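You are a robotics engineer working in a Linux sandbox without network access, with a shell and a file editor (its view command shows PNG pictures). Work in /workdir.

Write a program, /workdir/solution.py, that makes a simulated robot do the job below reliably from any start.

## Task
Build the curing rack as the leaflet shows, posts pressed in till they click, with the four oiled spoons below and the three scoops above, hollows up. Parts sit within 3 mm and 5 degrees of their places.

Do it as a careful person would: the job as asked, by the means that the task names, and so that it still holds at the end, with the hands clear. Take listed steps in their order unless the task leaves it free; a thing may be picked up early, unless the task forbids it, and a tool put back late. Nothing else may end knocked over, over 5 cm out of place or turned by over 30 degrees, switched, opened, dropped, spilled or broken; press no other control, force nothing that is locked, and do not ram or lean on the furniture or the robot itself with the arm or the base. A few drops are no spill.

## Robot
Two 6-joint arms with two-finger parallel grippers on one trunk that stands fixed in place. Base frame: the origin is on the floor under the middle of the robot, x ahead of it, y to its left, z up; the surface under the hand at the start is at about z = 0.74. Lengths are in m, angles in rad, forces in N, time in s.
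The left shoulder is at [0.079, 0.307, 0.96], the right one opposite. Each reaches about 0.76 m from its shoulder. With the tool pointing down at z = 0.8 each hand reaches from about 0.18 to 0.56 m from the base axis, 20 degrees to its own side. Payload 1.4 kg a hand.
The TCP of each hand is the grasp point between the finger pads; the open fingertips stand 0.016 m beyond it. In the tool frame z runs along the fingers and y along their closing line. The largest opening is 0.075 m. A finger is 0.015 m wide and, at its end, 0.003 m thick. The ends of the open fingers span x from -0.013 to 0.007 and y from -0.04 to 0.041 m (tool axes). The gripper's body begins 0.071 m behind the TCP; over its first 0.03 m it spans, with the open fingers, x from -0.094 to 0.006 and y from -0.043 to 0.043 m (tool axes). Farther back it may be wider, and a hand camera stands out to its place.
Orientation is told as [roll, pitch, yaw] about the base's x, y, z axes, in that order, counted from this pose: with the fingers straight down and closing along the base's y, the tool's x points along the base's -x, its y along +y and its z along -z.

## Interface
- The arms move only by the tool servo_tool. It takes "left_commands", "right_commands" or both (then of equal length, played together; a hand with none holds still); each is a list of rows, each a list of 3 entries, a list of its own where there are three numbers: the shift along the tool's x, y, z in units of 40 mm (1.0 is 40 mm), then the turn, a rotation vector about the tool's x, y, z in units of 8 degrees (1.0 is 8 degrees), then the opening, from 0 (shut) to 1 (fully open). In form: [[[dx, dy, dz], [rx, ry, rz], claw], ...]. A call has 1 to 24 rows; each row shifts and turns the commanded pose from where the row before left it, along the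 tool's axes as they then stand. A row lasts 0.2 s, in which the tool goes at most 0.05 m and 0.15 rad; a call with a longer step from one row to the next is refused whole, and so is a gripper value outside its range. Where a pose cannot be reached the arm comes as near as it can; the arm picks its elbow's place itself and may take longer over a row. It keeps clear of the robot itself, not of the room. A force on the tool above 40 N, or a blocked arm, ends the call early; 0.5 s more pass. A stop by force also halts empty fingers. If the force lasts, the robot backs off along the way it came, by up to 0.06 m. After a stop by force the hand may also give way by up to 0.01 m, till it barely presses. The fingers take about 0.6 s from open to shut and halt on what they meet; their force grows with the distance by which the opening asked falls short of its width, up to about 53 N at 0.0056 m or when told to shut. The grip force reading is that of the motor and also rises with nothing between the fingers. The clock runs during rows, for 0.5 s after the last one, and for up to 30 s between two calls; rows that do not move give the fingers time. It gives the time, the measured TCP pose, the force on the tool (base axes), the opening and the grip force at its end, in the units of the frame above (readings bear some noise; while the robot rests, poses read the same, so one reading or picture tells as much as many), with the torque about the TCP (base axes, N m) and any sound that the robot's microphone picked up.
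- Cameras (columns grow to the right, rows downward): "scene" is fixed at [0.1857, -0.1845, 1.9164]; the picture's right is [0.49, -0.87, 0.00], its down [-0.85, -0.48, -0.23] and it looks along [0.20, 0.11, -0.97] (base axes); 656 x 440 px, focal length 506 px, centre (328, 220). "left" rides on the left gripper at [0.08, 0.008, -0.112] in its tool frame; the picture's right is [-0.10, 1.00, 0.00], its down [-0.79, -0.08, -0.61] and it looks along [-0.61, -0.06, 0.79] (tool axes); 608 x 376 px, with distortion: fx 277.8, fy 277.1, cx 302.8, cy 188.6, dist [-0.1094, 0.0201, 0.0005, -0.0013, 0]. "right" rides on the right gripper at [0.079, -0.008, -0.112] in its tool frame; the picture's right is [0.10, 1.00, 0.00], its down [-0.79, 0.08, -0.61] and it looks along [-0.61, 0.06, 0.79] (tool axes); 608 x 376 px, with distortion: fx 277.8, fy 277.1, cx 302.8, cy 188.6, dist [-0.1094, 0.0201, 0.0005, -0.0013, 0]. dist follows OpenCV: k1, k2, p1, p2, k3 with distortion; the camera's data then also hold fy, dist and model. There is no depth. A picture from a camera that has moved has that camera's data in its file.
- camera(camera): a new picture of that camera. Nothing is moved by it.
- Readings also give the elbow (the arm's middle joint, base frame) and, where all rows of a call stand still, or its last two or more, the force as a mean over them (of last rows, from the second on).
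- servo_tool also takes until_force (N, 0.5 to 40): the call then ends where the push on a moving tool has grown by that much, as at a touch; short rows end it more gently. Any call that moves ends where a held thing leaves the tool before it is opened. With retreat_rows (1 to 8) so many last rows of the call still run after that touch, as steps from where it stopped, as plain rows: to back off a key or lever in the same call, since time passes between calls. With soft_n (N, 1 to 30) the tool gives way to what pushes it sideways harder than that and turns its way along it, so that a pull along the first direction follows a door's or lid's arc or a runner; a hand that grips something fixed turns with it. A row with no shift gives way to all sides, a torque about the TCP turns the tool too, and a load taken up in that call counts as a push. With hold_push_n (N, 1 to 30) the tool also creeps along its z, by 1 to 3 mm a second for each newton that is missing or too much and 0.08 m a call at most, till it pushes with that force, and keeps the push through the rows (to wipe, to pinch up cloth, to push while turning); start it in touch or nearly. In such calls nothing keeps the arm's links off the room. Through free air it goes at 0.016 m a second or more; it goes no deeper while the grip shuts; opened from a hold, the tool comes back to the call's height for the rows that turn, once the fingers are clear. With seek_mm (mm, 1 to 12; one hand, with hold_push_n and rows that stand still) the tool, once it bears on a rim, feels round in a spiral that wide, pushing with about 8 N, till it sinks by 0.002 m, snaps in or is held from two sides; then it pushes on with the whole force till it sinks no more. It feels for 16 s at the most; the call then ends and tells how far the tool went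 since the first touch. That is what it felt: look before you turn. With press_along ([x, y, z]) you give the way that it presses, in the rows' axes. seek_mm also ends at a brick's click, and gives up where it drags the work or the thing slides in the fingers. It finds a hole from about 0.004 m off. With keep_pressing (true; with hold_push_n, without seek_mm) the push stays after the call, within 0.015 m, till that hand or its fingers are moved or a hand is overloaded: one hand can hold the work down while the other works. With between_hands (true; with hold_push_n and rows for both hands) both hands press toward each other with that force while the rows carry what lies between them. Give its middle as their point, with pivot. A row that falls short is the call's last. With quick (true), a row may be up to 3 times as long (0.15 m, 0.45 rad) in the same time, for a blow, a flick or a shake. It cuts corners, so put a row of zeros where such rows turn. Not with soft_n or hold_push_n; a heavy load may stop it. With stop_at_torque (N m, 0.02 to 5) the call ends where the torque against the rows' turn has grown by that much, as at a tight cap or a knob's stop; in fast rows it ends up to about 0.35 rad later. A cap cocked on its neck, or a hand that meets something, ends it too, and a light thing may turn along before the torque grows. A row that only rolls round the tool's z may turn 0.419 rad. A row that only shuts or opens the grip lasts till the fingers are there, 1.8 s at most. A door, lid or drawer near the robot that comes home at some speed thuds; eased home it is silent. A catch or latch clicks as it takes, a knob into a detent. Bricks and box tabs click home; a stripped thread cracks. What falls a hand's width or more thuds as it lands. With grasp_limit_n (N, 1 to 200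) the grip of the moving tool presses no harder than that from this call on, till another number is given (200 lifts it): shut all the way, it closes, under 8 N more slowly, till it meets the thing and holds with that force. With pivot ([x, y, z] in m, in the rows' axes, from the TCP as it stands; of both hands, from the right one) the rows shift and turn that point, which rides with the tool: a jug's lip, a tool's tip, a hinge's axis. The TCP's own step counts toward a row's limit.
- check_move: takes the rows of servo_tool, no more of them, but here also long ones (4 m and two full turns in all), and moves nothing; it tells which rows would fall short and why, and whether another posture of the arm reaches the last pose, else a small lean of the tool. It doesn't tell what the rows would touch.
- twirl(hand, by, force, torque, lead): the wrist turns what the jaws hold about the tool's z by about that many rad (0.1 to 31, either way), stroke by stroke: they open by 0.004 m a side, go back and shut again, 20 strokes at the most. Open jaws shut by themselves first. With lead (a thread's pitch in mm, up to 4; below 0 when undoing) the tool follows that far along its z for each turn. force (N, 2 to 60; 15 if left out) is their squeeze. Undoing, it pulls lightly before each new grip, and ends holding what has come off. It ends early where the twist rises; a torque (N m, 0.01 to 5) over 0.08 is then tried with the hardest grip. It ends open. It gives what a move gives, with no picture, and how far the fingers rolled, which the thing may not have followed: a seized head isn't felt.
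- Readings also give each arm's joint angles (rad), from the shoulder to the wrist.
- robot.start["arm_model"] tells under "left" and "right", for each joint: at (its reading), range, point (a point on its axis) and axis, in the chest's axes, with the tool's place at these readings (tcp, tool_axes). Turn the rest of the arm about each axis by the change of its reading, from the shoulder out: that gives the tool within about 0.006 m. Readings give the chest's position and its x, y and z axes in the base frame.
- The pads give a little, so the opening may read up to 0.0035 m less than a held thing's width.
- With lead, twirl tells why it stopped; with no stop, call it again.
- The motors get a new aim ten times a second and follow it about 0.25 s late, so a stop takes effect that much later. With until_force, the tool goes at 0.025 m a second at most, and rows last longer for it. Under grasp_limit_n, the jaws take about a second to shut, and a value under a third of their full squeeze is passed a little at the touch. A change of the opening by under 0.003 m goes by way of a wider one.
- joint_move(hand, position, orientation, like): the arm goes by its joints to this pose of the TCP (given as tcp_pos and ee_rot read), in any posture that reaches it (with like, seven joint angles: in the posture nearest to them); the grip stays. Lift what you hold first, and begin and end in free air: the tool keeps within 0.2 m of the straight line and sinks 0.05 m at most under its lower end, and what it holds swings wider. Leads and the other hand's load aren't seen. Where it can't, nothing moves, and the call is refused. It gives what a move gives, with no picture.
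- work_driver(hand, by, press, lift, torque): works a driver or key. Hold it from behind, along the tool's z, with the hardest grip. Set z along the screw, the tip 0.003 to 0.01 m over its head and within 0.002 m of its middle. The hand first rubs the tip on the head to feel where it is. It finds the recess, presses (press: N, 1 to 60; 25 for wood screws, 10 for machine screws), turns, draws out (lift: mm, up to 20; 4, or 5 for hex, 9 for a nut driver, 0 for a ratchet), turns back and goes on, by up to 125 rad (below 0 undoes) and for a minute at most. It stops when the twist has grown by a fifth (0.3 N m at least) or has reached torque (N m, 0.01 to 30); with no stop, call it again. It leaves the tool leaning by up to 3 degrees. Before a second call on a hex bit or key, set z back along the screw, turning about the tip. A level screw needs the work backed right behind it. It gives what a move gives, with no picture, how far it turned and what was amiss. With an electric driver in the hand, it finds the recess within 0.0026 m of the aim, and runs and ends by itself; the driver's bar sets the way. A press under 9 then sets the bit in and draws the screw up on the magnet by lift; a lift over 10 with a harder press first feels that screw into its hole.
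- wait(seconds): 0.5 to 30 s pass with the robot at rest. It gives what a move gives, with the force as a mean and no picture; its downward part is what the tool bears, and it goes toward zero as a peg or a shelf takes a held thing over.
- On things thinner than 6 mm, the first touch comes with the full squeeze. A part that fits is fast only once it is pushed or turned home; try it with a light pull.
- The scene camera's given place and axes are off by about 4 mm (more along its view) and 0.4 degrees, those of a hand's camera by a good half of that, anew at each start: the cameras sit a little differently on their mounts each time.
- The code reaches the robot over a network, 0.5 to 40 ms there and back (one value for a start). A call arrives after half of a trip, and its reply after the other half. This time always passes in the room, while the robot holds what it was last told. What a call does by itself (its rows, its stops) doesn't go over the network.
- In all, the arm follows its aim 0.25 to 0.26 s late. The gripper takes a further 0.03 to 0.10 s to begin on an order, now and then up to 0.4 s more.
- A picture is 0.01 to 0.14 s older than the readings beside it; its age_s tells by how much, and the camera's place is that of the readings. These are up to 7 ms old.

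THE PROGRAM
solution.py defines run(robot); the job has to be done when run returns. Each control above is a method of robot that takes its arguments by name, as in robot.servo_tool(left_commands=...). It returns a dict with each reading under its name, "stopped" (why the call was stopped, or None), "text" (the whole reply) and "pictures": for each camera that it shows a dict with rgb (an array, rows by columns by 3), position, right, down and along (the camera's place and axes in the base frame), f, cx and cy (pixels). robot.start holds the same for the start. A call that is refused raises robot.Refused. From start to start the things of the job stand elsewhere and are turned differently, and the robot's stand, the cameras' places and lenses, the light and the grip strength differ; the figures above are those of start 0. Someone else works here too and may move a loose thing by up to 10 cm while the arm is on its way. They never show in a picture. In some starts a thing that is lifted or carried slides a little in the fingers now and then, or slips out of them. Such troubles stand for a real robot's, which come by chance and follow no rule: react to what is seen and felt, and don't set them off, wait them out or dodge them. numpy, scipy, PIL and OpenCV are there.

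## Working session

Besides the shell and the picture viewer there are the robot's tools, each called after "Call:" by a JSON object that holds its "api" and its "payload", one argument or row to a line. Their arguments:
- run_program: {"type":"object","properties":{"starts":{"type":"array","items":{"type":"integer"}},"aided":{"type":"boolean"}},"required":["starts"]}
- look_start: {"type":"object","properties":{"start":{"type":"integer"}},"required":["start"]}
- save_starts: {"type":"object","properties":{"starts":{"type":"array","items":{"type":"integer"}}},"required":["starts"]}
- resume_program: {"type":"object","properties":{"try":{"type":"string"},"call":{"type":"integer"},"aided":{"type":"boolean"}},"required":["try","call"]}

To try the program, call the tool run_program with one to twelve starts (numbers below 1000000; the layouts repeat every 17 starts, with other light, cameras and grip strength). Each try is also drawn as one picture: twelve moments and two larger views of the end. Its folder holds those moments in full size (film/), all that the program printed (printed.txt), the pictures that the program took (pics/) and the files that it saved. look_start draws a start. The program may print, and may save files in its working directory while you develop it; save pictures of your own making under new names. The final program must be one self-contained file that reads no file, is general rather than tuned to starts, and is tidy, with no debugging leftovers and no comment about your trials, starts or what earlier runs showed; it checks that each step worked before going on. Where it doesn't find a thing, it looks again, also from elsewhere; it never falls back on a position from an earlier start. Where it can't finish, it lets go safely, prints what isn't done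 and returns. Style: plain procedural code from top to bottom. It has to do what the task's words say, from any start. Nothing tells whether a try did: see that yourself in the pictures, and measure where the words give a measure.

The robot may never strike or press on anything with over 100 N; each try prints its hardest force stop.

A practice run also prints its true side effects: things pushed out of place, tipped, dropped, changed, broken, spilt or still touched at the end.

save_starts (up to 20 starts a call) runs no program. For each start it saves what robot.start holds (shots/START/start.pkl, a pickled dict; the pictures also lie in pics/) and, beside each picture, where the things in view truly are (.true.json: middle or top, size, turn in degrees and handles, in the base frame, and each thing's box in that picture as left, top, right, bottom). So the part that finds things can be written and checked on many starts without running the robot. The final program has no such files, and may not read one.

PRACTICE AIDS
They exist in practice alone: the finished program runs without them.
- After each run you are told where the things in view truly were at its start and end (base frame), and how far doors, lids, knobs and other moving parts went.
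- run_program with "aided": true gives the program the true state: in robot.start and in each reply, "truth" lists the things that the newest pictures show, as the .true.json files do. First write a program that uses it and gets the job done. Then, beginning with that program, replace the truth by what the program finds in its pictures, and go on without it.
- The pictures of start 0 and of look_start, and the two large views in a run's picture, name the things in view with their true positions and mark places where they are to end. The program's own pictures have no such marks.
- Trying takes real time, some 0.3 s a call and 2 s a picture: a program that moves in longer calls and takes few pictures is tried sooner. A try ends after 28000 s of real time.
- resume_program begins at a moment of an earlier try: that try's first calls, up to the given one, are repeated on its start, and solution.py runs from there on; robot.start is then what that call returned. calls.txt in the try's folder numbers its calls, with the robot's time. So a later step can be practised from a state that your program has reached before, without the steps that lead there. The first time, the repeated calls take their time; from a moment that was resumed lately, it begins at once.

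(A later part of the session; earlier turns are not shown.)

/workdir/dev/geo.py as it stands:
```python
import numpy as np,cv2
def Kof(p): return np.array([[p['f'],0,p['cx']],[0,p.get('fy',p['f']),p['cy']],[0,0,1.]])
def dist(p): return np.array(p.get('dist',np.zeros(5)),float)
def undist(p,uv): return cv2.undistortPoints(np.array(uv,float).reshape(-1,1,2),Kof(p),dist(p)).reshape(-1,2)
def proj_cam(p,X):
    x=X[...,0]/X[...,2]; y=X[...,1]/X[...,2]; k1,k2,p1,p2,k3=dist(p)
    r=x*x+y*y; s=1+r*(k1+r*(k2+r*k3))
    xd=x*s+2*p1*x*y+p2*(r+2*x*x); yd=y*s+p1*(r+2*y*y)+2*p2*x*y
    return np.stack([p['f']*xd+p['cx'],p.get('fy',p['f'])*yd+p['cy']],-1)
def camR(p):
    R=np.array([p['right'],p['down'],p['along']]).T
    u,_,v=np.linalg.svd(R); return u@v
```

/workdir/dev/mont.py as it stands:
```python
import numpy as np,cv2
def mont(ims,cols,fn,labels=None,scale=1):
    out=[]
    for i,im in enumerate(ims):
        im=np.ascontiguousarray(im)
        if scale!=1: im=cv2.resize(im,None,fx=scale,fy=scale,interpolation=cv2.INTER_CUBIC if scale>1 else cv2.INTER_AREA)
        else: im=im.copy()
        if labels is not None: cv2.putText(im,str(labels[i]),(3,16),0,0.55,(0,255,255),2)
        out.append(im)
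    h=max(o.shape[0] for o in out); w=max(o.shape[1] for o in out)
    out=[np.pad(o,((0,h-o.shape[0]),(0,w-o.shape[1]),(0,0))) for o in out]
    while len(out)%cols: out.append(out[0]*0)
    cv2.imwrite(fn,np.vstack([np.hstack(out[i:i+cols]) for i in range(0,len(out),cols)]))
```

```bash
cd /workdir
cat > dev/kin.py <<'EOF'
import numpy as np
from scipy.spatial.transform import Rotation as Rot
R0=np.diag([-1.,1,-1])
SIDE={'left':1,'right':-1}
LO=np.array([-2.583,-1.535,0.035,-1.535,-1.535,-2.059]); HI=np.array([3.019,2.059,3.054,1.535,1.535,2.059])
def rx(a): c,s=np.cos(a),np.sin(a); return np.array([[1,0,0],[0,c,-s],[0,s,c]])
def ry(a): c,s=np.cos(a),np.sin(a); return np.array([[c,0,s],[0,1,0],[-s,0,c]])
def rz(a): c,s=np.cos(a),np.sin(a); return np.array([[c,-s,0],[s,c,0],[0,0,1]])
def rpy(r): return Rot.from_euler('xyz',r).as_matrix()@R0
def ori(yaw,tilt=0,roll=0): return Rot.from_euler('ZYX',[yaw,-tilt,roll],degrees=True).as_matrix()@R0
LINK=np.array([[.02,0,0],[0,0,.264],[-.06,0,.245],[0,0,.074],[0,0,0],[.044,0,.1663]])
def chain(h,q):
    "q: unsigned angles (same sense for both arms)"
    p=np.array([.06,.3*SIDE[h],.96]);R=np.eye(3);P=[];A=[];Rs=[]
    for i,(f,ax) in enumerate(zip((rz,ry,ry,ry,rx,rz),(2,1,1,1,0,2))):
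        P.append(p);A.append(R[:,ax]);R=R@f(q[i]);Rs.append(R);p=p+R@LINK[i]
    return p,R,np.array(P),np.array(A),Rs
def qread(h,j):
    s=-SIDE[h]; return np.array([s*j[0],j[1],j[3],j[4],s*(j[5]-np.pi/2),s*j[6]])
def ik(h,p,R):
    W=p-R@LINK[5]-np.array([.06,.3*SIDE[h],.96])
    q1=np.arctan2(W[1],W[0]); M=rz(-q1)@R; z=M[:,2]
    q6=-np.arcsin(z[1]); th=np.arctan2(z[0],z[2])%(2*np.pi)
    N=(ry(th)@rx(q6)).T@M; q7=np.arctan2(N[1,0],N[0,0])
    r=np.hypot(W[0],W[1])-.02-.074*np.sin(th); hh=W[2]-.074*np.cos(th)
    a,b=.264,np.hypot(.06,.245); d=np.hypot(r,hh)
    c=(d*d-a*a-b*b)/(2*a*b)
    if abs(c)>1: return None
    e=np.arccos(c); q2=np.arctan2(r,hh)-np.arctan2(b*np.sin(e),a+b*c); q4=e+np.arctan2(.06,.245)
    return np.array([q1,q2,q4,th-q2-q4,q6,q7])
def ok(q,m=0.06): return q is not None and (q>LO+m).all() and (q<HI-m).all() and q[2]>0.5
EOF
cat > dev/lib0.py <<'EOF'
import numpy as np, pickle, time, os
from kin import *
class Bot:
    def __init__(s,robot):
        s.r=robot; s.last=robot.start; s.claw={'left':1,'right':1}; s.log=[]; s.moves=[]
        s.cmd={h:s.pose(h) for h in SIDE}
    def pose(s,h): return np.array(s.last[h+'_tcp_pos']),rpy(s.last[h+'_ee_rot'])
    def rows(s,h,p,R,v=0.04,w=0.13,claw=None):
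        p0,Rc=s.cmd[h]
        qa=ik(h,p0,Rc);qb=ik(h,p,R)
        if claw is not None: s.claw[h]=claw
        way=[(p,R)]
        if qa is not None and qb is not None and np.abs(qa-qb).max()>0.25:
            way=[chain(h,qa+(qb-qa)*t)[:2] for t in np.linspace(0,1,int(np.abs(qa-qb).max()/0.11)+2)[1:]]
        out=[]
        for p,R in way:
            rv=Rot.from_matrix(Rc.T@R).as_rotvec()
            n=int(max(1,np.ceil(np.linalg.norm(p-p0)/v),np.ceil(np.linalg.norm(rv)/w)))
            for i in range(n):
                d=Rc.T@(p-p0)/n
                out.append([list(map(float,d/0.04)),list(map(float,rv/n/np.radians(8))),s.claw[h]])
                Rc=Rc@Rot.from_rotvec(rv/n).as_matrix()
            p0=p
        s.cmd[h]=(p,R)
        return out
    def go(s,h,p,R,v=0.04,claw=None,hold=0,quiet=True,**kw):
        p=np.array(p,float)
        rows=s.rows(h,p,R,v,claw=claw)+[[[0,0,0],[0,0,0],s.claw[h]]]*hold
        for i in range(0,len(rows),24):
            s.last=s.r.servo_tool(**{h+'_commands':rows[i:i+24]},**kw)
            if s.last['stopped']: print('STOP',s.last['stopped']); s.cmd[h]=s.pose(h); break
        p1,R1=s.pose(h)
        s.moves.append((h,p,R,{k:v for k,v in s.last.items() if k not in('pictures','text','truth')}))
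        if not quiet: print(h,s.last['time'],'err',np.round((p1-p)*1000,1),np.round(Rot.from_matrix(R1@R.T).as_rotvec(degrees=True),1),'F',s.last[h+'_wrist_force'],s.last[h+'_gripper_width'],s.last[h+'_grasp_force'])
    def pic(s,c,tag=''):
        r=s.r.camera(camera=c); p=r['pictures'][c]
        s.log.append(dict(cam=c,tag=tag,pic=p,read={k:v for k,v in s.last.items() if k not in('pictures','text','truth')},truth=r.get('truth'),cmd=dict(s.cmd)))
        return p
    def save(s): pickle.dump(s.log,open('log.pkl','wb')); pickle.dump(s.moves,open('moves.pkl','wb'))
EOF
cat > solution.py <<'EOF'
import sys; sys.path.insert(0,'/workdir/dev')
from lib0 import *
def run(robot):
    b=Bot(robot)
    tr=robot.start['truth']
    B=np.array([t for t in tr if t['name']=='drip board'][0]['centre'])
    rng=np.random.default_rng(int(robot.start['pictures']['scene']['rgb'].sum())%1000)
    park={h:(np.array([0.28,0.42*SIDE[h],1.0]),ori(10*SIDE[h],10)) for h in SIDE}
    for h in SIDE: b.go(h,*park[h])
    b.pic('scene','start')
    for h in SIDE:
        s=SIDE[h]; poses=[]
        while len(poses)<44:
            p=np.array([rng.uniform(.25,B[0]+.04),rng.uniform(-.12,.5)*s,rng.uniform(.885,.98)])
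            R=ori(rng.uniform(-120,80)*s,rng.uniform(-20,35),rng.uniform(-15,15))
            q=ik(h,p,R)
            if not ok(q,.1): continue
            pts=p+np.array([[.11,0,-.112],[-.1,.06,-.07],[-.1,-.06,-.07]])@R.T
            if pts[:,2].min()<.9 or pts[:,0].max()>B[0]+.13 or pts[:,0].min()<.2 or pts[:,1].min()<-.58: continue
            c=p+R@[.08,0,-.112]; d=R@[-.45,0,.9]; g=c+d*(c[2]-.75)/-d[2]
            if not(.28<g[0]<.65 and -.2<g[1]*s<.5): continue
            poses.append((q,p,R))
        q0=ik(h,*b.cmd[h])
        while poses:
            k=np.argmin([np.abs((x[0]-q0)*[2,2,2,1,1,1]).max() for x in poses]); q0,p,R=poses.pop(k)
            b.go(h,p,R,hold=2); b.pic(h,'cal')
        b.go(h,[.3,.1*s,1.0],ori(-30*s,0),hold=2)
        for c in [1,.75,.5,.3,.15,0]:
            b.go(h,*b.cmd[h],claw=c,hold=3); b.pic(h,'claw')
        b.go(h,*park[h],claw=1)
    b.go('left',[.36,.14,1.0],ori(-90,45),hold=2)
    for yaw,z in [(0,.95),(90,.95),(-50,.95)]:
        b.go('right',[.36,-.14,z],ori(yaw,0),hold=2); b.pic('left','other'); b.pic('scene','other')
    b.save()
EOF
python3 -c "
import sys; sys.path.insert(0,'dev')
from kin import *
import pickle
s=pickle.load(open('shots/3/start.pkl','rb'))
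for h in SIDE:
    q=qread(h,s[h+'_joint angles']); p,R=chain(h,q)[:2]; print(p,s[h+'_tcp_pos'],q,ik(h,np.array(s[h+'_tcp_pos']),rpy(s[h+'_ee_rot'])))
print(ik('left',np.array([.36,.14,1.0]),ori(-90,45)), ik('right',np.array([.36,-.14,.95]),ori(-50,0)),ik('right',np.array([.28,-.42,1.]),ori(-10,10)))
"
```

```text
[0.26747826 0.06309571 1.00252486] [0.2675, 0.0627, 1.0023] [-0.759       0.283       1.41        1.442      -0.00520367 -0.749     ] [-0.75971036  0.28298371  1.41081609  1.43983364 -0.00465308 -0.74768284]
[ 0.33255798 -0.21374566  0.96033227] [0.3328, -0.214, 0.9603] [ 0.264       0.208       1.672       1.253      -0.00679633  0.253     ] [ 0.26259462  0.20809935  1.671945    1.25250729 -0.00694694  0.25459453]
[-0.24033281  0.07399017  1.74722294  1.086702    0.75705483  1.23717102] [ 0.36725738  0.30941156  1.58555642  1.24662468 -0.          1.23992201] [-0.48189584 -0.0731081   1.80034377  1.24784966 -0.05256079 -0.30297589]
```

Call:
{"api": "run_program", "payload": {
  "starts": [1,18,3,10],
  "aided": true
}}

```text
start 1: the program ran to its end; ended at 261 s after 218 calls; force stops 0; side effects: none; picture: runs/005_start1/film.png
truly, at the start (base frame, m): drip board middle [0.446, 0.019, 0.749], turned 89.0 degrees; spacer middle [0.248, 0.139, 0.753], turned 26.0 degrees; spacer middle [0.301, 0.068, 0.753], turned -133.0 degrees; spacer middle [0.279, -0.064, 0.753], turned -4.0 degrees; spacer middle [0.306, 0.008, 0.753], turned 15.0 degrees; spoon handle comb middle [0.452, -0.328, 0.751], turned -8.0 degrees; spoon bowl comb middle [0.351, -0.183, 0.751], turned -4.0 degrees; oiled spoon middle [0.317, 0.484, 0.755], turned -162.0 degrees; oiled spoon middle [0.304, 0.372, 0.76], turned 2.0 degrees; oiled spoon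 middle [0.311, 0.302, 0.76], turned -3.0 degrees; oiled spoon middle [0.307, 0.233, 0.76], turned -3.0 degrees; scoop handle comb middle [0.356, -0.247, 0.751], turned 4.0 degrees; scoop bowl comb middle [0.39, -0.511, 0.751], turned -10.0 degrees; oiled scoop middle [0.559, 0.486, 0.75], turned -78.0 degrees; oiled scoop middle [0.593, 0.342, 0.75], turned -89.0 degrees; oiled scoop middle [0.487, 0.225, 0.764], turned -1.0 degrees
truly, at the end (base frame, m): drip board middle [0.446, 0.019, 0.749], turned 89.0 degrees; spacer middle [0.248, 0.139, 0.753], turned 26.0 degrees; spacer middle [0.301, 0.068, 0.753], turned -133.0 degrees; spacer middle [0.279, -0.064, 0.753], turned -4.0 degrees; spacer middle [0.306, 0.008, 0.753], turned 15.0 degrees; spoon handle comb middle [0.452, -0.328, 0.751], turned -8.0 degrees; spoon bowl comb middle [0.351, -0.183, 0.751], turned -4.0 degrees; oiled spoon middle [0.304, 0.372, 0.76], turned 2.0 degrees; oiled spoon middle [0.311, 0.302, 0.76], turned -3.0 degrees; oiled spoon middle [0.307, 0.233, 0.76], turned -3.0 degrees; scoop handle comb middle [0.356, -0.247, 0.751], turned 4.0 degrees; scoop bowl comb middle [0.39, -0.511, 0.751], turned -10.0 degrees; oiled scoop middle [0.559, 0.486, 0.75], turned -78.0 degrees; oiled scoop middle [0.593, 0.342, 0.75], turned -89.0 degrees; rack post middle [0.304, -0.422, 0.795], turned -178.0 degrees; rack post middle [0.354, -0.421, 0.795], turned -178.0 degrees

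start 18: the program ran to its end; ended at 250 s after 217 calls; force stops 0; side effects: none; picture: runs/005_start18/film.png
truly, at the start (base frame, m): drip board middle [0.446, 0.019, 0.749], turned 89.0 degrees; spacer middle [0.248, 0.139, 0.753], turned 26.0 degrees; spacer middle [0.301, 0.068, 0.753], turned -133.0 degrees; spacer middle [0.279, -0.064, 0.753], turned -4.0 degrees; spacer middle [0.306, 0.008, 0.753], turned 15.0 degrees; spoon handle comb middle [0.452, -0.328, 0.751], turned -8.0 degrees; spoon bowl comb middle [0.351, -0.183, 0.751], turned -4.0 degrees; oiled spoon middle [0.317, 0.484, 0.755], turned -162.0 degrees; oiled spoon middle [0.304, 0.372, 0.76], turned 2.0 degrees; oiled spoon middle [0.311, 0.302, 0.76], turned -3.0 degrees; oiled spoon middle [0.307, 0.233, 0.76], turned -3.0 degrees; scoop handle comb middle [0.356, -0.247, 0.751], turned 4.0 degrees; scoop bowl comb middle [0.39, -0.511, 0.751], turned -10.0 degrees; oiled scoop middle [0.559, 0.486, 0.75], turned -78.0 degrees; oiled scoop middle [0.593, 0.342, 0.75], turned -89.0 degrees; oiled scoop middle [0.487, 0.225, 0.764], turned -1.0 degrees
truly, at the end (base frame, m): drip board middle [0.446, 0.019, 0.749], turned 89.0 degrees; spacer middle [0.248, 0.139, 0.753], turned 26.0 degrees; spacer middle [0.301, 0.068, 0.753], turned -133.0 degrees; spacer middle [0.279, -0.064, 0.753], turned -4.0 degrees; spacer middle [0.306, 0.008, 0.753], turned 15.0 degrees; spoon handle comb middle [0.452, -0.328, 0.751], turned -8.0 degrees; spoon bowl comb middle [0.351, -0.183, 0.751], turned -4.0 degrees; oiled spoon middle [0.317, 0.484, 0.755], turned -162.0 degrees; oiled spoon middle [0.304, 0.372, 0.76], turned 2.0 degrees; oiled spoon middle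 [0.311, 0.302, 0.76], turned -3.0 degrees; oiled spoon middle [0.307, 0.233, 0.76], turned -3.0 degrees; scoop handle comb middle [0.356, -0.247, 0.751], turned 4.0 degrees; scoop bowl comb middle [0.39, -0.511, 0.751], turned -10.0 degrees; oiled scoop middle [0.559, 0.486, 0.75], turned -78.0 degrees; oiled scoop middle [0.593, 0.342, 0.75], turned -89.0 degrees; oiled scoop middle [0.487, 0.225, 0.764], turned -1.0 degrees

start 3: the program ran to its end; ended at 248 s after 217 calls; force stops 0; side effects: none; picture: runs/005_start3/film.png
truly, at the start (base frame, m): drip board middle [0.43, -0.017, 0.749], turned 83.0 degrees; spacer middle [0.239, 0.021, 0.753], turned -51.0 degrees; spacer middle [0.254, -0.062, 0.753], turned 50.0 degrees; spacer middle [0.276, -0.13, 0.753], turned -121.0 degrees; spacer middle [0.3, 0.109, 0.753], turned 4.0 degrees; spoon handle comb middle [0.34, -0.313, 0.751], turned -3.0 degrees; spoon bowl comb middle [0.38, -0.195, 0.751], turned 0.0 degrees; oiled spoon middle [0.338, 0.468, 0.751], turned 58.0 degrees; oiled spoon middle [0.318, 0.352, 0.76], turned 0.0 degrees; oiled spoon middle [0.318, 0.283, 0.76], turned 0.0 degrees; oiled spoon middle [0.319, 0.214, 0.76], turned 0.0 degrees; scoop handle comb middle [0.398, -0.251, 0.751], turned 0.0 degrees; scoop bowl comb middle [0.341, -0.361, 0.751], turned 2.0 degrees; oiled scoop middle [0.53, 0.516, 0.75], turned -12.0 degrees; oiled scoop middle [0.503, 0.355, 0.764], turned 4.0 degrees; oiled scoop middle [0.508, 0.264, 0.764], turned 4.0 degrees
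truly, at the end (base frame, m): drip board middle [0.43, -0.017, 0.749], turned 83.0 degrees; spacer middle [0.239, 0.021, 0.753], turned -51.0 degrees; spacer middle [0.254, -0.062, 0.753], turned 50.0 degrees; spacer middle [0.276, -0.13, 0.753], turned -121.0 degrees; spacer middle [0.3, 0.109, 0.753], turned 4.0 degrees; spoon handle comb middle [0.34, -0.313, 0.751], turned -3.0 degrees; spoon bowl comb middle [0.38, -0.195, 0.751], turned 0.0 degrees; oiled spoon middle [0.338, 0.468, 0.751], turned 58.0 degrees; oiled spoon middle [0.318, 0.352, 0.76], turned 0.0 degrees; oiled spoon middle [0.318, 0.283, 0.76], turned 0.0 degrees; oiled spoon middle [0.319, 0.214, 0.76], turned 0.0 degrees; scoop handle comb middle [0.398, -0.251, 0.751], turned 0.0 degrees; scoop bowl comb middle [0.341, -0.361, 0.751], turned 2.0 degrees; oiled scoop middle [0.53, 0.516, 0.75], turned -12.0 degrees; oiled scoop middle [0.503, 0.355, 0.764], turned 4.0 degrees; oiled scoop middle [0.508, 0.264, 0.764], turned 4.0 degrees

start 10: the program ran to its end; ended at 247 s after 217 calls; force stops 0; side effects: none; picture: runs/005_start10/film.png
truly, at the start (base frame, m): drip board middle [0.476, 0.069, 0.749], turned -88.0 degrees; spacer middle [0.304, 0.109, 0.753], turned 51.0 degrees; spacer middle [0.354, -0.104, 0.753], turned -168.0 degrees; spacer middle [0.28, -0.002, 0.753], turned 23.0 degrees; spacer middle [0.363, 0.097, 0.753], turned -71.0 degrees; spoon handle comb middle [0.609, -0.062, 0.751], turned -90.0 degrees; spoon bowl comb middle [0.433, -0.15, 0.751], turned 2.0 degrees; oiled spoon middle [0.364, 0.468, 0.76], turned -1.0 degrees; oiled spoon middle [0.362, 0.399, 0.76], turned -1.0 degrees; oiled spoon middle [0.361, 0.33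, 0.76], turned -1.0 degrees; oiled spoon middle [0.36, 0.261, 0.76], turned -1.0 degrees; scoop handle comb middle [0.388, -0.227, 0.751], turned 6.0 degrees; scoop bowl comb middle [0.436, -0.296, 0.751], turned -3.0 degrees; oiled scoop middle [0.624, 0.37, 0.764], turned -31.0 degrees; oiled scoop middle [0.468, 0.542, 0.75], turned 2.0 degrees; oiled scoop middle [0.6, 0.286, 0.764], turned -9.0 degrees
truly, at the end (base frame, m): drip board middle [0.476, 0.069, 0.749], turned -88.0 degrees; spacer middle [0.304, 0.109, 0.753], turned 51.0 degrees; spacer middle [0.354, -0.104, 0.753], turned -168.0 degrees; spacer middle [0.28, -0.002, 0.753], turned 23.0 degrees; spacer middle [0.363, 0.097, 0.753], turned -71.0 degrees; spoon handle comb middle [0.609, -0.062, 0.751], turned -90.0 degrees; spoon bowl comb middle [0.433, -0.15, 0.751], turned 2.0 degrees; oiled spoon middle [0.364, 0.468, 0.76], turned -1.0 degrees; oiled spoon middle [0.361, 0.33, 0.76], turned -1.0 degrees; oiled spoon middle [0.36, 0.261, 0.76], turned -1.0 degrees; scoop handle comb middle [0.388, -0.227, 0.751], turned 6.0 degrees; scoop bowl comb middle [0.436, -0.296, 0.751], turned -3.0 degrees; oiled scoop middle [0.624, 0.37, 0.764], turned -31.0 degrees; oiled scoop middle [0.468, 0.542, 0.75], turned 2.0 degrees; oiled scoop middle [0.6, 0.286, 0.764], turned -9.0 degrees; rack post middle [0.301, -0.38, 0.795], turned 156.0 degrees
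```

```bash
ls /workdir/runs
```

```text
002_start1
003_start1
004_start1
004_start18
005_start1
005_start10
005_start18
005_start3
```

```bash
cd /workdir; python3 -c "
import sys; sys.path.insert(0,'dev')
from mont import *
import pickle
L=pickle.load(open('runs/005_start1/log.pkl','rb'))
S=set()
for l in L:
    for t in l['truth'] or []:
        if 'post' in t['name'] or not any(k in t['name'] for k in ['comb','oiled','spacer','board']): S.add(str({k:v for k,v in t.items() if k!='box'}))
print('\n'.join(sorted(S)))
idx=[i for i,l in enumerate(L) if l['tag']=='other' and l['cam']=='left']+[i for i,l in enumerate(L) if l['tag']=='claw'][2:12:3]+[len(L)-3]
print([(L[i]['read']['left_gripper_width'],L[i]['read']['right_gripper_width']) for i in range(len(L)) if L[i]['tag']=='claw'])
mont([L[i]['pic']['rgb'][::-1,::-1,::-1] for i in idx],2,'v/a.png',idx)
"
```

```text
[(0.0754, 0.075), (0.0561, 0.075), (0.0379, 0.075), (0.0228, 0.075), (0.0111, 0.075), (0.0003, 0.075), (0.0747, 0.075), (0.0747, 0.0559), (0.0747, 0.0378), (0.0747, 0.0231), (0.0747, 0.0107), (0.0747, 0.0001)]
```

View /workdir/v/a.png

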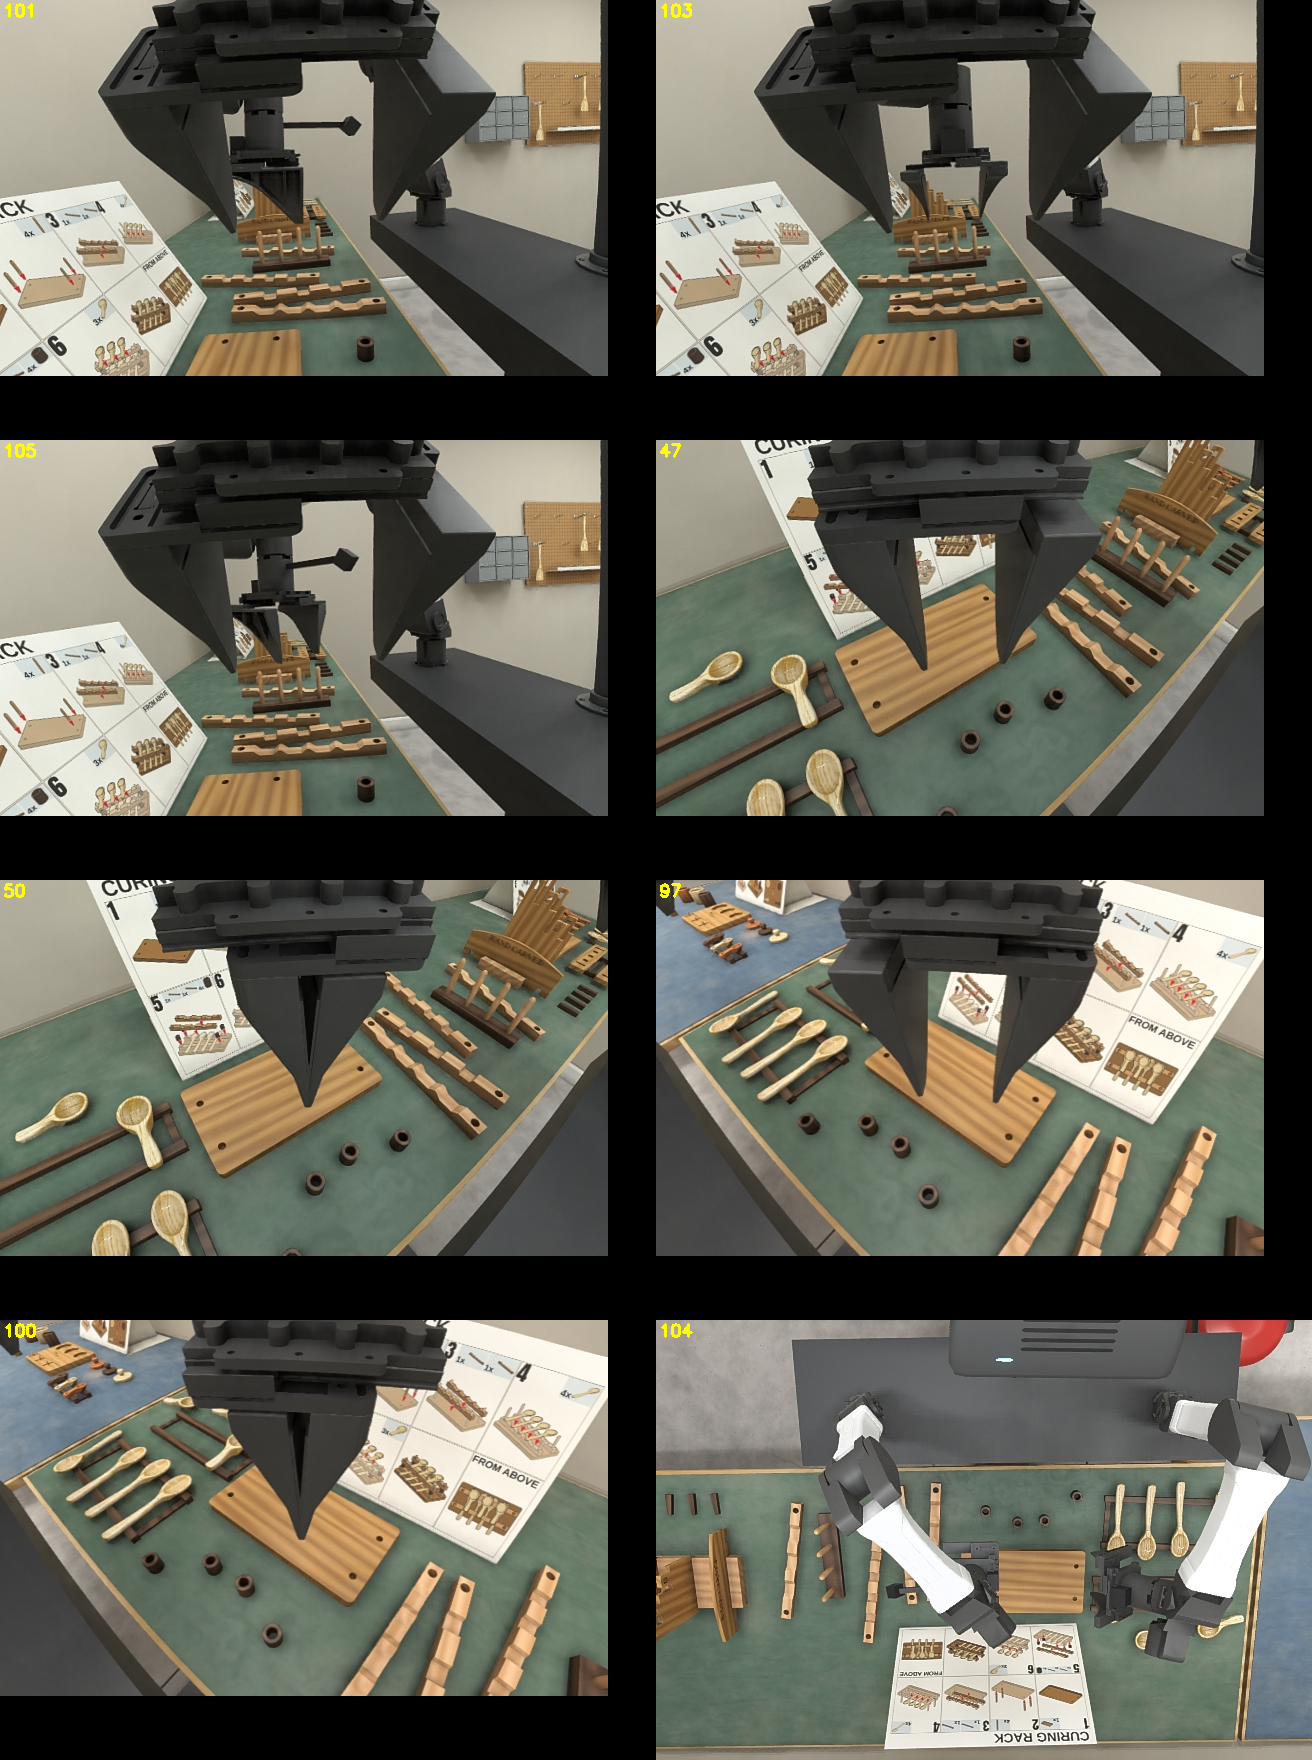

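```bash
cd /workdir
cat > dev/sfm.py <<'EOF'
import numpy as np,cv2,pickle,sys
from geo import *
from scipy.spatial.transform import Rotation as Rot
import scipy.sparse as sp
from scipy.sparse.linalg import spsolve
def skew(v): 
    z=np.zeros(len(v)); return np.stack([np.stack([z,-v[:,2],v[:,1]],1),np.stack([v[:,2],z,-v[:,0]],1),np.stack([-v[:,1],v[:,0],z],1)],1)
def run(name):
    L=[l for l in pickle.load(open(f'/workdir/runs/{name}/log.pkl','rb')) if l['tag']=='cal']
    masks={}
    for h in['left','right']:
        a=np.array([l['pic']['rgb'].max(2) for l in L if l['cam']==h]); c=np.array([np.ptp(l['pic']['rgb'],axis=2) for l in L if l['cam']==h])
        m=(np.percentile(a,85,axis=0)<110)&(np.percentile(c,80,axis=0)<22); m[:130]=0
        m=cv2.morphologyEx(m.astype('u1'),cv2.MORPH_OPEN,np.ones((3,3)))
        masks[h]=255-255*cv2.dilate(m,np.ones((15,15)))
    sift=cv2.SIFT_create(1500,contrastThreshold=0.012); F=[]
    for l in L:
        g=cv2.cvtColor(l['pic']['rgb'],cv2.COLOR_RGB2GRAY); g=(255*(g/255.)**0.7).astype('u1')
        k,d=sift.detectAndCompute(g,masks[l['cam']]); d=np.sqrt(d/d.sum(1,keepdims=True))
        uv=np.array([x.pt for x in k])-0.25; F.append((undist(l['pic'],uv),d,np.array([x.size for x in k])))
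    Rs=np.array([camR(l['pic']) for l in L]); Cs=np.array([l['pic']['position'] for l in L]); n=len(L)
    R_0,C_0=Rs.copy(),Cs.copy()
    pairs=[]
    for i in range(n):
        for j in range(i+1,n):
            if np.linalg.norm(Cs[i]-Cs[j])>0.3 or Rs[i][:,2]@Rs[j][:,2]<0.55: continue
            D=F[i][1]@F[j][1].T; a=D.argmax(1); b=D.argmax(0); best=D.max(1); D[np.arange(len(a)),a]=0; sec=D.max(1)
            m=np.nonzero((b[a]==np.arange(len(a)))&((1-best)<0.62*(1-sec))&(F[i][2]<12))[0]
            if len(m)>6: pairs.append((i,j,m,a[m]))
    for rnd,thr in enumerate([0.05,0.012,0.005]):
        parent={}
        def find(x):
            while parent.setdefault(x,x)!=x: parent[x]=parent[parent[x]]; x=parent[x]
            return x
        for i,j,a,b in pairs:
            u=np.c_[F[i][0][a],np.ones(len(a))]@Rs[i].T; v=np.c_[F[j][0][b],np.ones(len(a))]@Rs[j].T
            u/=np.linalg.norm(u,axis=1)[:,None]; v/=np.linalg.norm(v,axis=1)[:,None]; t=Cs[j]-Cs[i]
            nn=np.cross(u,t); nn/=np.linalg.norm(nn,axis=1)[:,None]; g=np.abs((nn*v).sum(1))<thr
            if rnd==0:
                if g.sum()<9: continue
                E,ms=cv2.findEssentialMat(F[i][0][a[g]],F[j][0][b[g]],np.eye(3),cv2.RANSAC,0.99,0.003)
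                if ms is None or ms.sum()<9: continue
                g[np.nonzero(g)[0][ms.ravel()==0]]=False
            for x,y in zip(a[g],b[g]): parent[find((i,x))]=find((j,y))
        T={}
        for k in list(parent): T.setdefault(find(k),[]).append(k)
        ci=[];pi=[];ob=[];X=[]
        for t in T.values():
            c=[x[0] for x in t]
            if len(t)<3 or len(set(c))<len(c): continue
            o=np.array([F[a][0][b] for a,b in t]); d=np.einsum('nij,nj->ni',Rs[c],np.c_[o,np.ones(len(o))]); d/=np.linalg.norm(d,axis=1)[:,None]
            A=np.eye(3)-d[:,:,None]*d[:,None]; S=A.sum(0)
            if np.linalg.eigvalsh(S)[0]<0.01: continue
            x=np.linalg.solve(S,np.einsum('nij,nj->i',A,Cs[c])); e=x-Cs[c]; dep=(e*d).sum(1)
            if dep.min()<0.08 or dep.max()>1.5 or (np.linalg.norm(np.cross(e,d),axis=1)/dep).max()>thr*1.5: continue
            ci+=c;pi+=[len(X)]*len(c);ob+=list(o);X.append(x)
        ci=np.array(ci);pi=np.array(pi);ob=np.array(ob);X=np.array(X);m=len(X)
        for it in range(14):
            e=X[pi]-Cs[ci]; Y=np.einsum('nji,nj->ni',Rs[ci],e); r=(Y[:,:2]/Y[:,2:]-ob)*277
            Jp=np.zeros((len(Y),2,3)); Jp[:,0,0]=Jp[:,1,1]=1/Y[:,2]; Jp[:,:,2]=-Y[:,:2]/Y[:,2:]**2; Jp=277*Jp@Rs[ci].transpose(0,2,1)
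            Jc=np.concatenate([Jp@skew(e),-Jp],2); sc=max(0.4,(4 if rnd==0 else 1)*0.7**it); w=1/(1+(r*r).sum(1)/sc**2)/0.3**2
            U=np.zeros((n,6,6));np.add.at(U,ci,w[:,None,None]*Jc.transpose(0,2,1)@Jc); V=np.zeros((m,3,3));np.add.at(V,pi,w[:,None,None]*Jp.transpose(0,2,1)@Jp);V+=np.eye(3)*10
            gc=np.zeros((n,6));np.add.at(gc,ci,w[:,None]*np.einsum('nij,ni->nj',Jc,r)); gp=np.zeros((m,3));np.add.at(gp,pi,w[:,None]*np.einsum('nij,ni->nj',Jp,r))
            pw=np.array([1/.06**2]*3+[1/.008**2]*3); U+=np.diag(pw); gc+=pw*np.c_[Rot.from_matrix(Rs@R_0.transpose(0,2,1)).as_rotvec(),Cs-C_0]
            Wb=w[:,None,None]*Jc.transpose(0,2,1)@Jp
            rr=(ci[:,None,None]*6+np.arange(6)[None,:,None]+np.zeros((1,1,3),int)).ravel(); cc=(pi[:,None,None]*3+np.arange(3)[None,None,:]+np.zeros((1,6,1),int)).ravel()
            W=sp.csr_matrix((Wb.ravel(),(rr,cc)),shape=(6*n,3*m)); Vi=sp.block_diag(np.linalg.inv(V),'csr')
            S=sp.block_diag(U).toarray()-(W@Vi@W.T).toarray(); dc=-np.linalg.solve(S,gc.ravel()-W@(Vi@gp.ravel())); dp=-Vi@(gp.ravel()+W.T@dc)
            dc=dc.reshape(n,6); Rs=Rot.from_rotvec(dc[:,:3]).as_matrix()@Rs; Cs=Cs+dc[:,3:]; X=X+dp.reshape(m,3)
        print(name,rnd,m,len(ci),'med',np.median(np.linalg.norm(r,axis=1)).round(3),'min obs',np.sort(np.bincount(ci,minlength=n))[:8],flush=True)
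    pickle.dump(dict(R=Rs,C=Cs,X=X,S=S,nobs=np.bincount(ci,minlength=n),masks=masks),open(f'/workdir/dev/sfm_{name}.pkl','wb'))
if __name__=='__main__':
    for a in sys.argv[1:]: run(a)
EOF
cd dev; export OMP_NUM_THREADS=1 OPENBLAS_NUM_THREADS=1; time (python3 sfm.py 005_start1 005_start3 & python3 sfm.py 005_start18 005_start10; wait)
```

```text
005_start1 0 2508 15882 med 0.236 min obs [ 3 33 35 44 47 55 74 79]
005_start18 0 2616 17143 med 0.254 min obs [21 44 56 63 68 86 87 99]
005_start1 1 2430 14757 med 0.247 min obs [ 4 29 39 53 59 68 69 72]
005_start18 1 2577 16328 med 0.268 min obs [ 41  61  64  75  78  86  97 100]
005_start1 2 2599 16729 med 0.23 min obs [ 7 35 37 54 59 62 80 80]
005_start18 2 2689 17777 med 0.246 min obs [38 60 66 72 75 79 88 99]
005_start3 0 2361 14476 med 0.236 min obs [16 28 33 44 45 56 58 66]
005_start3 1 2338 13685 med 0.245 min obs [22 40 44 46 54 59 59 73]
005_start3 2 2479 15055 med 0.227 min obs [19 45 52 52 52 64 66 72]
005_start10 0 2190 12966 med 0.257 min obs [41 43 44 47 48 50 56 58]
005_start10 1 2186 12482 med 0.26 min obs [52 52 55 58 58 60 60 63]
005_start10 2 2350 14062 med 0.244 min obs [57 58 60 61 63 67 67 67]
real	2m48.439s
user	3m46.879s
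sys	0m11.112s
```

```bash
cd /workdir/dev; cat > armfit.py <<'EOF'
import numpy as np,pickle,sys
from geo import *; from kin import *
from scipy.optimize import least_squares
np.set_printoptions(precision=2,suppress=True,linewidth=200)
MASS=np.array([0.15,1.47,0.98,0.46,0.35,0.75]); COM=np.array([[0,0,0],[0,0,.13],[-.05,0,.12],[0,0,.05],[0,0,.02],[0,0,.06]])
def torque(h,q):
    p,R,P,A,Rs=chain(h,q); c=P+np.einsum('nij,nj->ni',np.array(Rs),COM)
    return np.array([A[i]@np.cross(c[i:]-P[i],[0,0,-9.81]).T@MASS[i:] for i in range(6)])
def load(name):
    L=[l for l in pickle.load(open(f'/workdir/runs/{name}/log.pkl','rb')) if l['tag']=='cal']
    S=pickle.load(open(f'sfm_{name}.pkl','rb')); X=S['X']
    rng=np.random.default_rng(0)
    # table plane: green points
    col=np.zeros(len(X));cnt=np.zeros(len(X))
    for l,R,C in zip(L,S['R'],S['C']):
        Y=(X-C)@R; k=np.nonzero((Y[:,2]>.05)&(np.abs(Y[:,0]/Y[:,2])<1)&(Y[:,1]/Y[:,2]<0)&(Y[:,1]/Y[:,2]>-.6))[0]; uv=np.round(proj_cam(l['pic'],Y[k])).astype(int)
        im=l['pic']['rgb'].astype('f4'); g=cv2.erode(((im[...,1]-im[...,0])/(im[...,1]+im[...,0]+1)>.09).astype('u1'),np.ones((9,9)))
        col[k]+=g[uv[:,1],uv[:,0]];cnt[k]+=1
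    G=X[(col>0.7*cnt)&(cnt>2)&(np.abs(X[:,2]-.74)<.03)]
    r=least_squares(lambda a:G[:,2]-a[0]-G[:,:2]@a[1:],[.74,0,0],loss='cauchy',f_scale=.001); a=r.x
    print(name,'plane pts',len(G),a*1000,'mad',np.median(np.abs(r.fun))*1000)
    nrm=np.array([-a[1],-a[2],1]);nrm/=np.linalg.norm(nrm); Q=Rot.from_rotvec(np.cross(nrm,[0,0,1])).as_matrix(); o=np.array([.4,0,a[0]+.4*a[1]])
    Cs=(S['C']-o)@Q.T+[.4,0,.74]; Rs=Q@S['R']
    D=[]
    for l,R,C,nb in zip(L,Rs,Cs,S['nobs']):
        h=l['cam']; p=np.array(l['read'][h+'_tcp_pos']);Rt=rpy(l['read'][h+'_ee_rot']); Rc=camR(l['pic'])
        D.append(dict(h=h,p=p,Rt=Rt,mR=Rt.T@Rc,mp=Rt.T@(l['pic']['position']-p),R=R,C=C,q=qread(h,l['read'][h+'_joint angles']),n=nb,qc=ik(h,*l['cmd'][h]),l=l))
    for h in SIDE:
        E=[d for d in D if d['h']==h]; mR=Rot.from_matrix([d['mR'] for d in E]); mp=np.array([d['mp'] for d in E])
        for d in E:
            # pose of the tool as the camera's data tell it (finer than the readings)
            d['mR']=mR.mean().as_matrix(); d['mp']=mp.mean(0); d['Rt']=camR(d['l']['pic'])@d['mR'].T; d['p']=d['l']['pic']['position']-d['Rt']@d['mp']
            d['qi']=ik(h,d['p'],d['Rt']); d['tau']=torque(h,d['qi'])
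        for a,b in zip(E[:-1],E[1:]): b['dq']=b['q']-a['q']
        E[0]['dq']=np.zeros(6)
    return D
if __name__=='__main__':
  for name in ['005_start1','005_start18','005_start3','005_start10']:
    D=load(name); pickle.dump([{k:v for k,v in d.items() if k!='l'} for d in D],open(f'D_{name}.pkl','wb'))
    for h in SIDE:
        E=[d for d in D if d['h']==h and d['n']>50]
        dq=[]
        for d in E:
            Rt=d['R']@d['mR'].T; p=d['C']-Rt@d['mp']; q=ik(h,p,Rt)
            d['e']=np.degrees(q-d['qi']) if q is not None else np.full(6,np.nan); d['dp']=(p-d['p'])*1e3; d['dr']=Rot.from_matrix(Rt@d['Rt'].T).as_rotvec(degrees=True)
        e=np.array([d['e'] for d in E])
        print(h,'joint err mean',np.nanmean(e,0),'std',np.nanstd(e,0),'dp',np.mean([d['dp'] for d in E],0),np.std([d['dp'] for d in E],0),'dr',np.mean([d['dr'] for d in E],0),np.std([d['dr'] for d in E],0))
EOF
python3 armfit.py
```

```text
005_start1 plane pts 0 [740.   0.   0.] mad nan
left joint err mean [ 0.47  0.38 -0.88  0.41  1.85  0.08] std [0.39 0.39 0.49 0.29 0.46 0.42] dp [ 1.18 -2.67  1.15] [1.5  2.96 2.42] dr [-1.58  0.65  0.24] [0.34 0.71 0.35]
right joint err mean [ 0.32 -1.07  1.41 -1.45 -0.05 -1.03] std [0.44 0.55 1.11 0.69 0.22 0.45] dp [-0.52  1.6   0.11] [2.75 2.69 2.1 ] dr [ 0.13 -1.14  1.29] [0.49 0.25 0.21]
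005_start18 plane pts 4 [ 682.27   16.23 -136.48] mad 0.06500603578773329
left joint err mean [ -8.15   6.23 -28.07  24.76  -5.7   -7.94] std [2.77 6.14 6.78 3.77 2.23 3.49] dp [  4.52 -37.16  77.35] [ 2.79  4.37 20.56] dr [6.26 1.55 0.29] [0.28 0.99 0.44]
right joint err mean [-7.95 -2.14 -1.83  3.46 -8.01 -8.2 ] std [1.89 5.93 3.7  2.69 1.52 2.77] dp [  3.25 -28.    21.8 ] [ 1.91  4.73 19.12] dr [ 7.84 -0.33  0.94] [0.45 0.4  0.25]
005_start3 plane pts 0 [740.   0.   0.] mad nan
left joint err mean [ 0.76  0.26 -0.72  0.55  1.48 -0.89] std [0.19 0.39 0.7  0.25 0.59 0.34] dp [2.   0.36 1.52] [2.18 2.67 2.65] dr [-1.24  0.09  1.43] [0.75 0.86 0.53]
right joint err mean [ 0.04 -0.32  0.64 -0.2   0.21 -0.23] std [0.28 0.56 0.81 0.39 0.37 0.27] dp [-1.32 -0.85 -1.08] [2.66 2.04 1.04] dr [-0.18 -0.08  0.22] [0.38 0.3  0.19]
005_start10 plane pts 0 [740.   0.   0.] mad nan
left joint err mean [-0.17 -0.09  0.39 -0.96 -1.55 -1.27] std [0.4  0.75 1.08 0.49 0.42 0.33] dp [ 2.59  2.75 -0.86] [2.29 1.97 1.63] dr [ 1.02 -0.99  1.22] [0.5  0.81 0.35]
right joint err mean [-0.08  0.84 -1.23  1.92 -0.43 -0.22] std [0.34 0.67 1.04 0.61 0.38 0.34] dp [-2.12  0.25 -0.03] [2.14 3.15 1.65] dr [-0.06  1.37  0.11] [0.84 0.31 0.2 ]
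numpy/_core/fromnumeric.py:3860: RuntimeWarning: Mean of empty slice.
  return _methods._mean(a, axis=axis, dtype=dtype,
numpy/_core/_methods.py:144: RuntimeWarning: invalid value encountered in scalar divide
  ret = ret.dtype.type(ret / rcount)
```

```bash
cd /workdir/dev; python3 - <<'EOF'
import re
s=open('armfit.py').read()
a=s.index("    # table plane"); b=s.index("    D=[]\n")
s=s[:a]+"    Cs=S['C'];Rs=S['R']\n"+s[b:]
s=s[:s.index("if __name__")]+'''
def model(d,x,opt):
    q=d['qi']+x[0:6]
    if 'c' in opt: q=q+x[6:12]*d['tau']
    if 'b' in opt: q=q+x[12:18]*np.tanh(d['tau']/.05)
    if 'd' in opt: q=q+x[18:24]*np.tanh(d['dq']/.02)
    if 'g' in opt: q=q+x[24:30]*(d['qi']-[0,.5,1.3,1,0,0])
    if 's' in opt: q=q+x[42:48]*np.sin(2*d['qi'])+x[48:54]*np.cos(2*d['qi'])
    p,R=chain(d['h'],q)[:2]
    if 'B' in opt:
        Q=Rot.from_rotvec(x[36:39]).as_matrix(); o=np.array([.06,.3*SIDE[d['h']],.9]); p=Q@(p-o)+o+x[39:42]; R=Q@R
    return R@Rot.from_rotvec(x[30:33]).as_matrix()@d['mR'],p+R@(d['mp']+x[33:36])
SIG=np.r_[[.03]*6,[.01]*3,[.03]*3,[.01]*6,[.01]*6,[.02]*6,[.005]*3,[.002]*3,[.01]*3,[.003]*3,[.01]*12]; NP=len(SIG)
def fit(D,opt):
    D=[d for d in D if d['n']>50]
    def res(x,raw=False):
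        g=x[2*NP:]; Q=Rot.from_rotvec(g[:3]).as_matrix(); o=np.array([.4,0,.9]); out=[]
        for d in D:
            R,C=model(d,x[:NP] if d['h']=='left' else x[NP:2*NP],opt)
            E=Q@d['R']@R.T
            out.append(np.r_[(Q@(d['C']-o)*(1+g[6])+o+g[3:6]-C)/.0007,np.array([E[2,1]-E[1,2],E[0,2]-E[2,0],E[1,0]-E[0,1]])/2/.002])
        out=np.array(out)
        if raw: return out*np.r_[[.7]*3,[np.degrees(.002)]*3]
        return np.r_[out.ravel(),x[:2*NP]/np.r_[SIG,SIG],g/.05]
    x=np.zeros(2*NP+7)
    for it in range(3):
        r=res(x); J=np.array([(res(x+1e-6*e)-r)/1e-6 for e in np.eye(len(x))]).T if it==0 else J
        w=np.ones(len(r)); 
        if it: w[:6*len(D)]=1/np.sqrt(1+(r[:6*len(D)]/3)**2)
        x=x-np.linalg.lstsq(J*w[:,None],r*w,rcond=None)[0]
    return x,res(x,True),D
if __name__=='__main__':
  for name in ['005_start1','005_start18','005_start3','005_start10']:
    D=load(name); pickle.dump([{k:v for k,v in d.items() if k!='l'} for d in D],open(f'D_{name}.pkl','wb'))
    for opt in ['','c','cb','cd','cg','cB','cs']:
        x,r,_=fit(D,opt); print(name,opt,np.sqrt((r**2).mean(0)))
'''
open('armfit.py','w').write(s)
EOF
export OMP_NUM_THREADS=1 OPENBLAS_NUM_THREADS=1; time python3 armfit.py
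```

```text
005_start1  [0.64 0.63 0.7  0.26 0.2  0.16]
005_start1 c [0.59 0.6  0.49 0.17 0.12 0.16]
005_start1 cb [0.6  0.59 0.49 0.17 0.11 0.15]
005_start1 cd [0.48 0.59 0.44 0.16 0.1  0.11]
005_start1 cg [0.52 0.6  0.49 0.17 0.12 0.15]
005_start1 cB [0.51 0.58 0.4  0.09 0.1  0.15]
005_start1 cs [0.5  0.57 0.47 0.17 0.11 0.14]
005_start18  [0.52 0.61 0.65 0.23 0.23 0.15]
005_start18 c [0.48 0.56 0.5  0.17 0.12 0.14]
005_start18 cb [0.5  0.57 0.5  0.17 0.1  0.14]
005_start18 cd [0.38 0.48 0.44 0.16 0.1  0.1 ]
005_start18 cg [0.47 0.56 0.51 0.17 0.12 0.13]
005_start18 cB [0.44 0.55 0.43 0.08 0.11 0.14]
005_start18 cs [0.47 0.55 0.49 0.17 0.11 0.13]
005_start3  [0.56 0.63 0.66 0.2  0.23 0.19]
005_start3 c [0.54 0.58 0.6  0.16 0.13 0.19]
005_start3 cb [0.52 0.59 0.6  0.15 0.11 0.19]
005_start3 cd [0.51 0.49 0.53 0.13 0.11 0.13]
005_start3 cg [0.48 0.58 0.59 0.16 0.13 0.18]
005_start3 cB [0.5  0.59 0.56 0.11 0.11 0.18]
005_start3 cs [0.46 0.59 0.58 0.15 0.11 0.18]
005_start10  [0.53 0.69 0.68 0.18 0.19 0.14]
005_start10 c [0.51 0.63 0.61 0.11 0.1  0.14]
005_start10 cb [0.49 0.62 0.6  0.1  0.09 0.14]
005_start10 cd [0.46 0.57 0.47 0.08 0.08 0.12]
005_start10 cg [0.48 0.63 0.6  0.11 0.1  0.14]
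005_start10 cB [0.51 0.62 0.48 0.09 0.1  0.14]
005_start10 cs [0.5  0.63 0.59 0.1  0.09 0.14]
real	1m34.653s
user	1m23.604s
sys	0m0.550s
```

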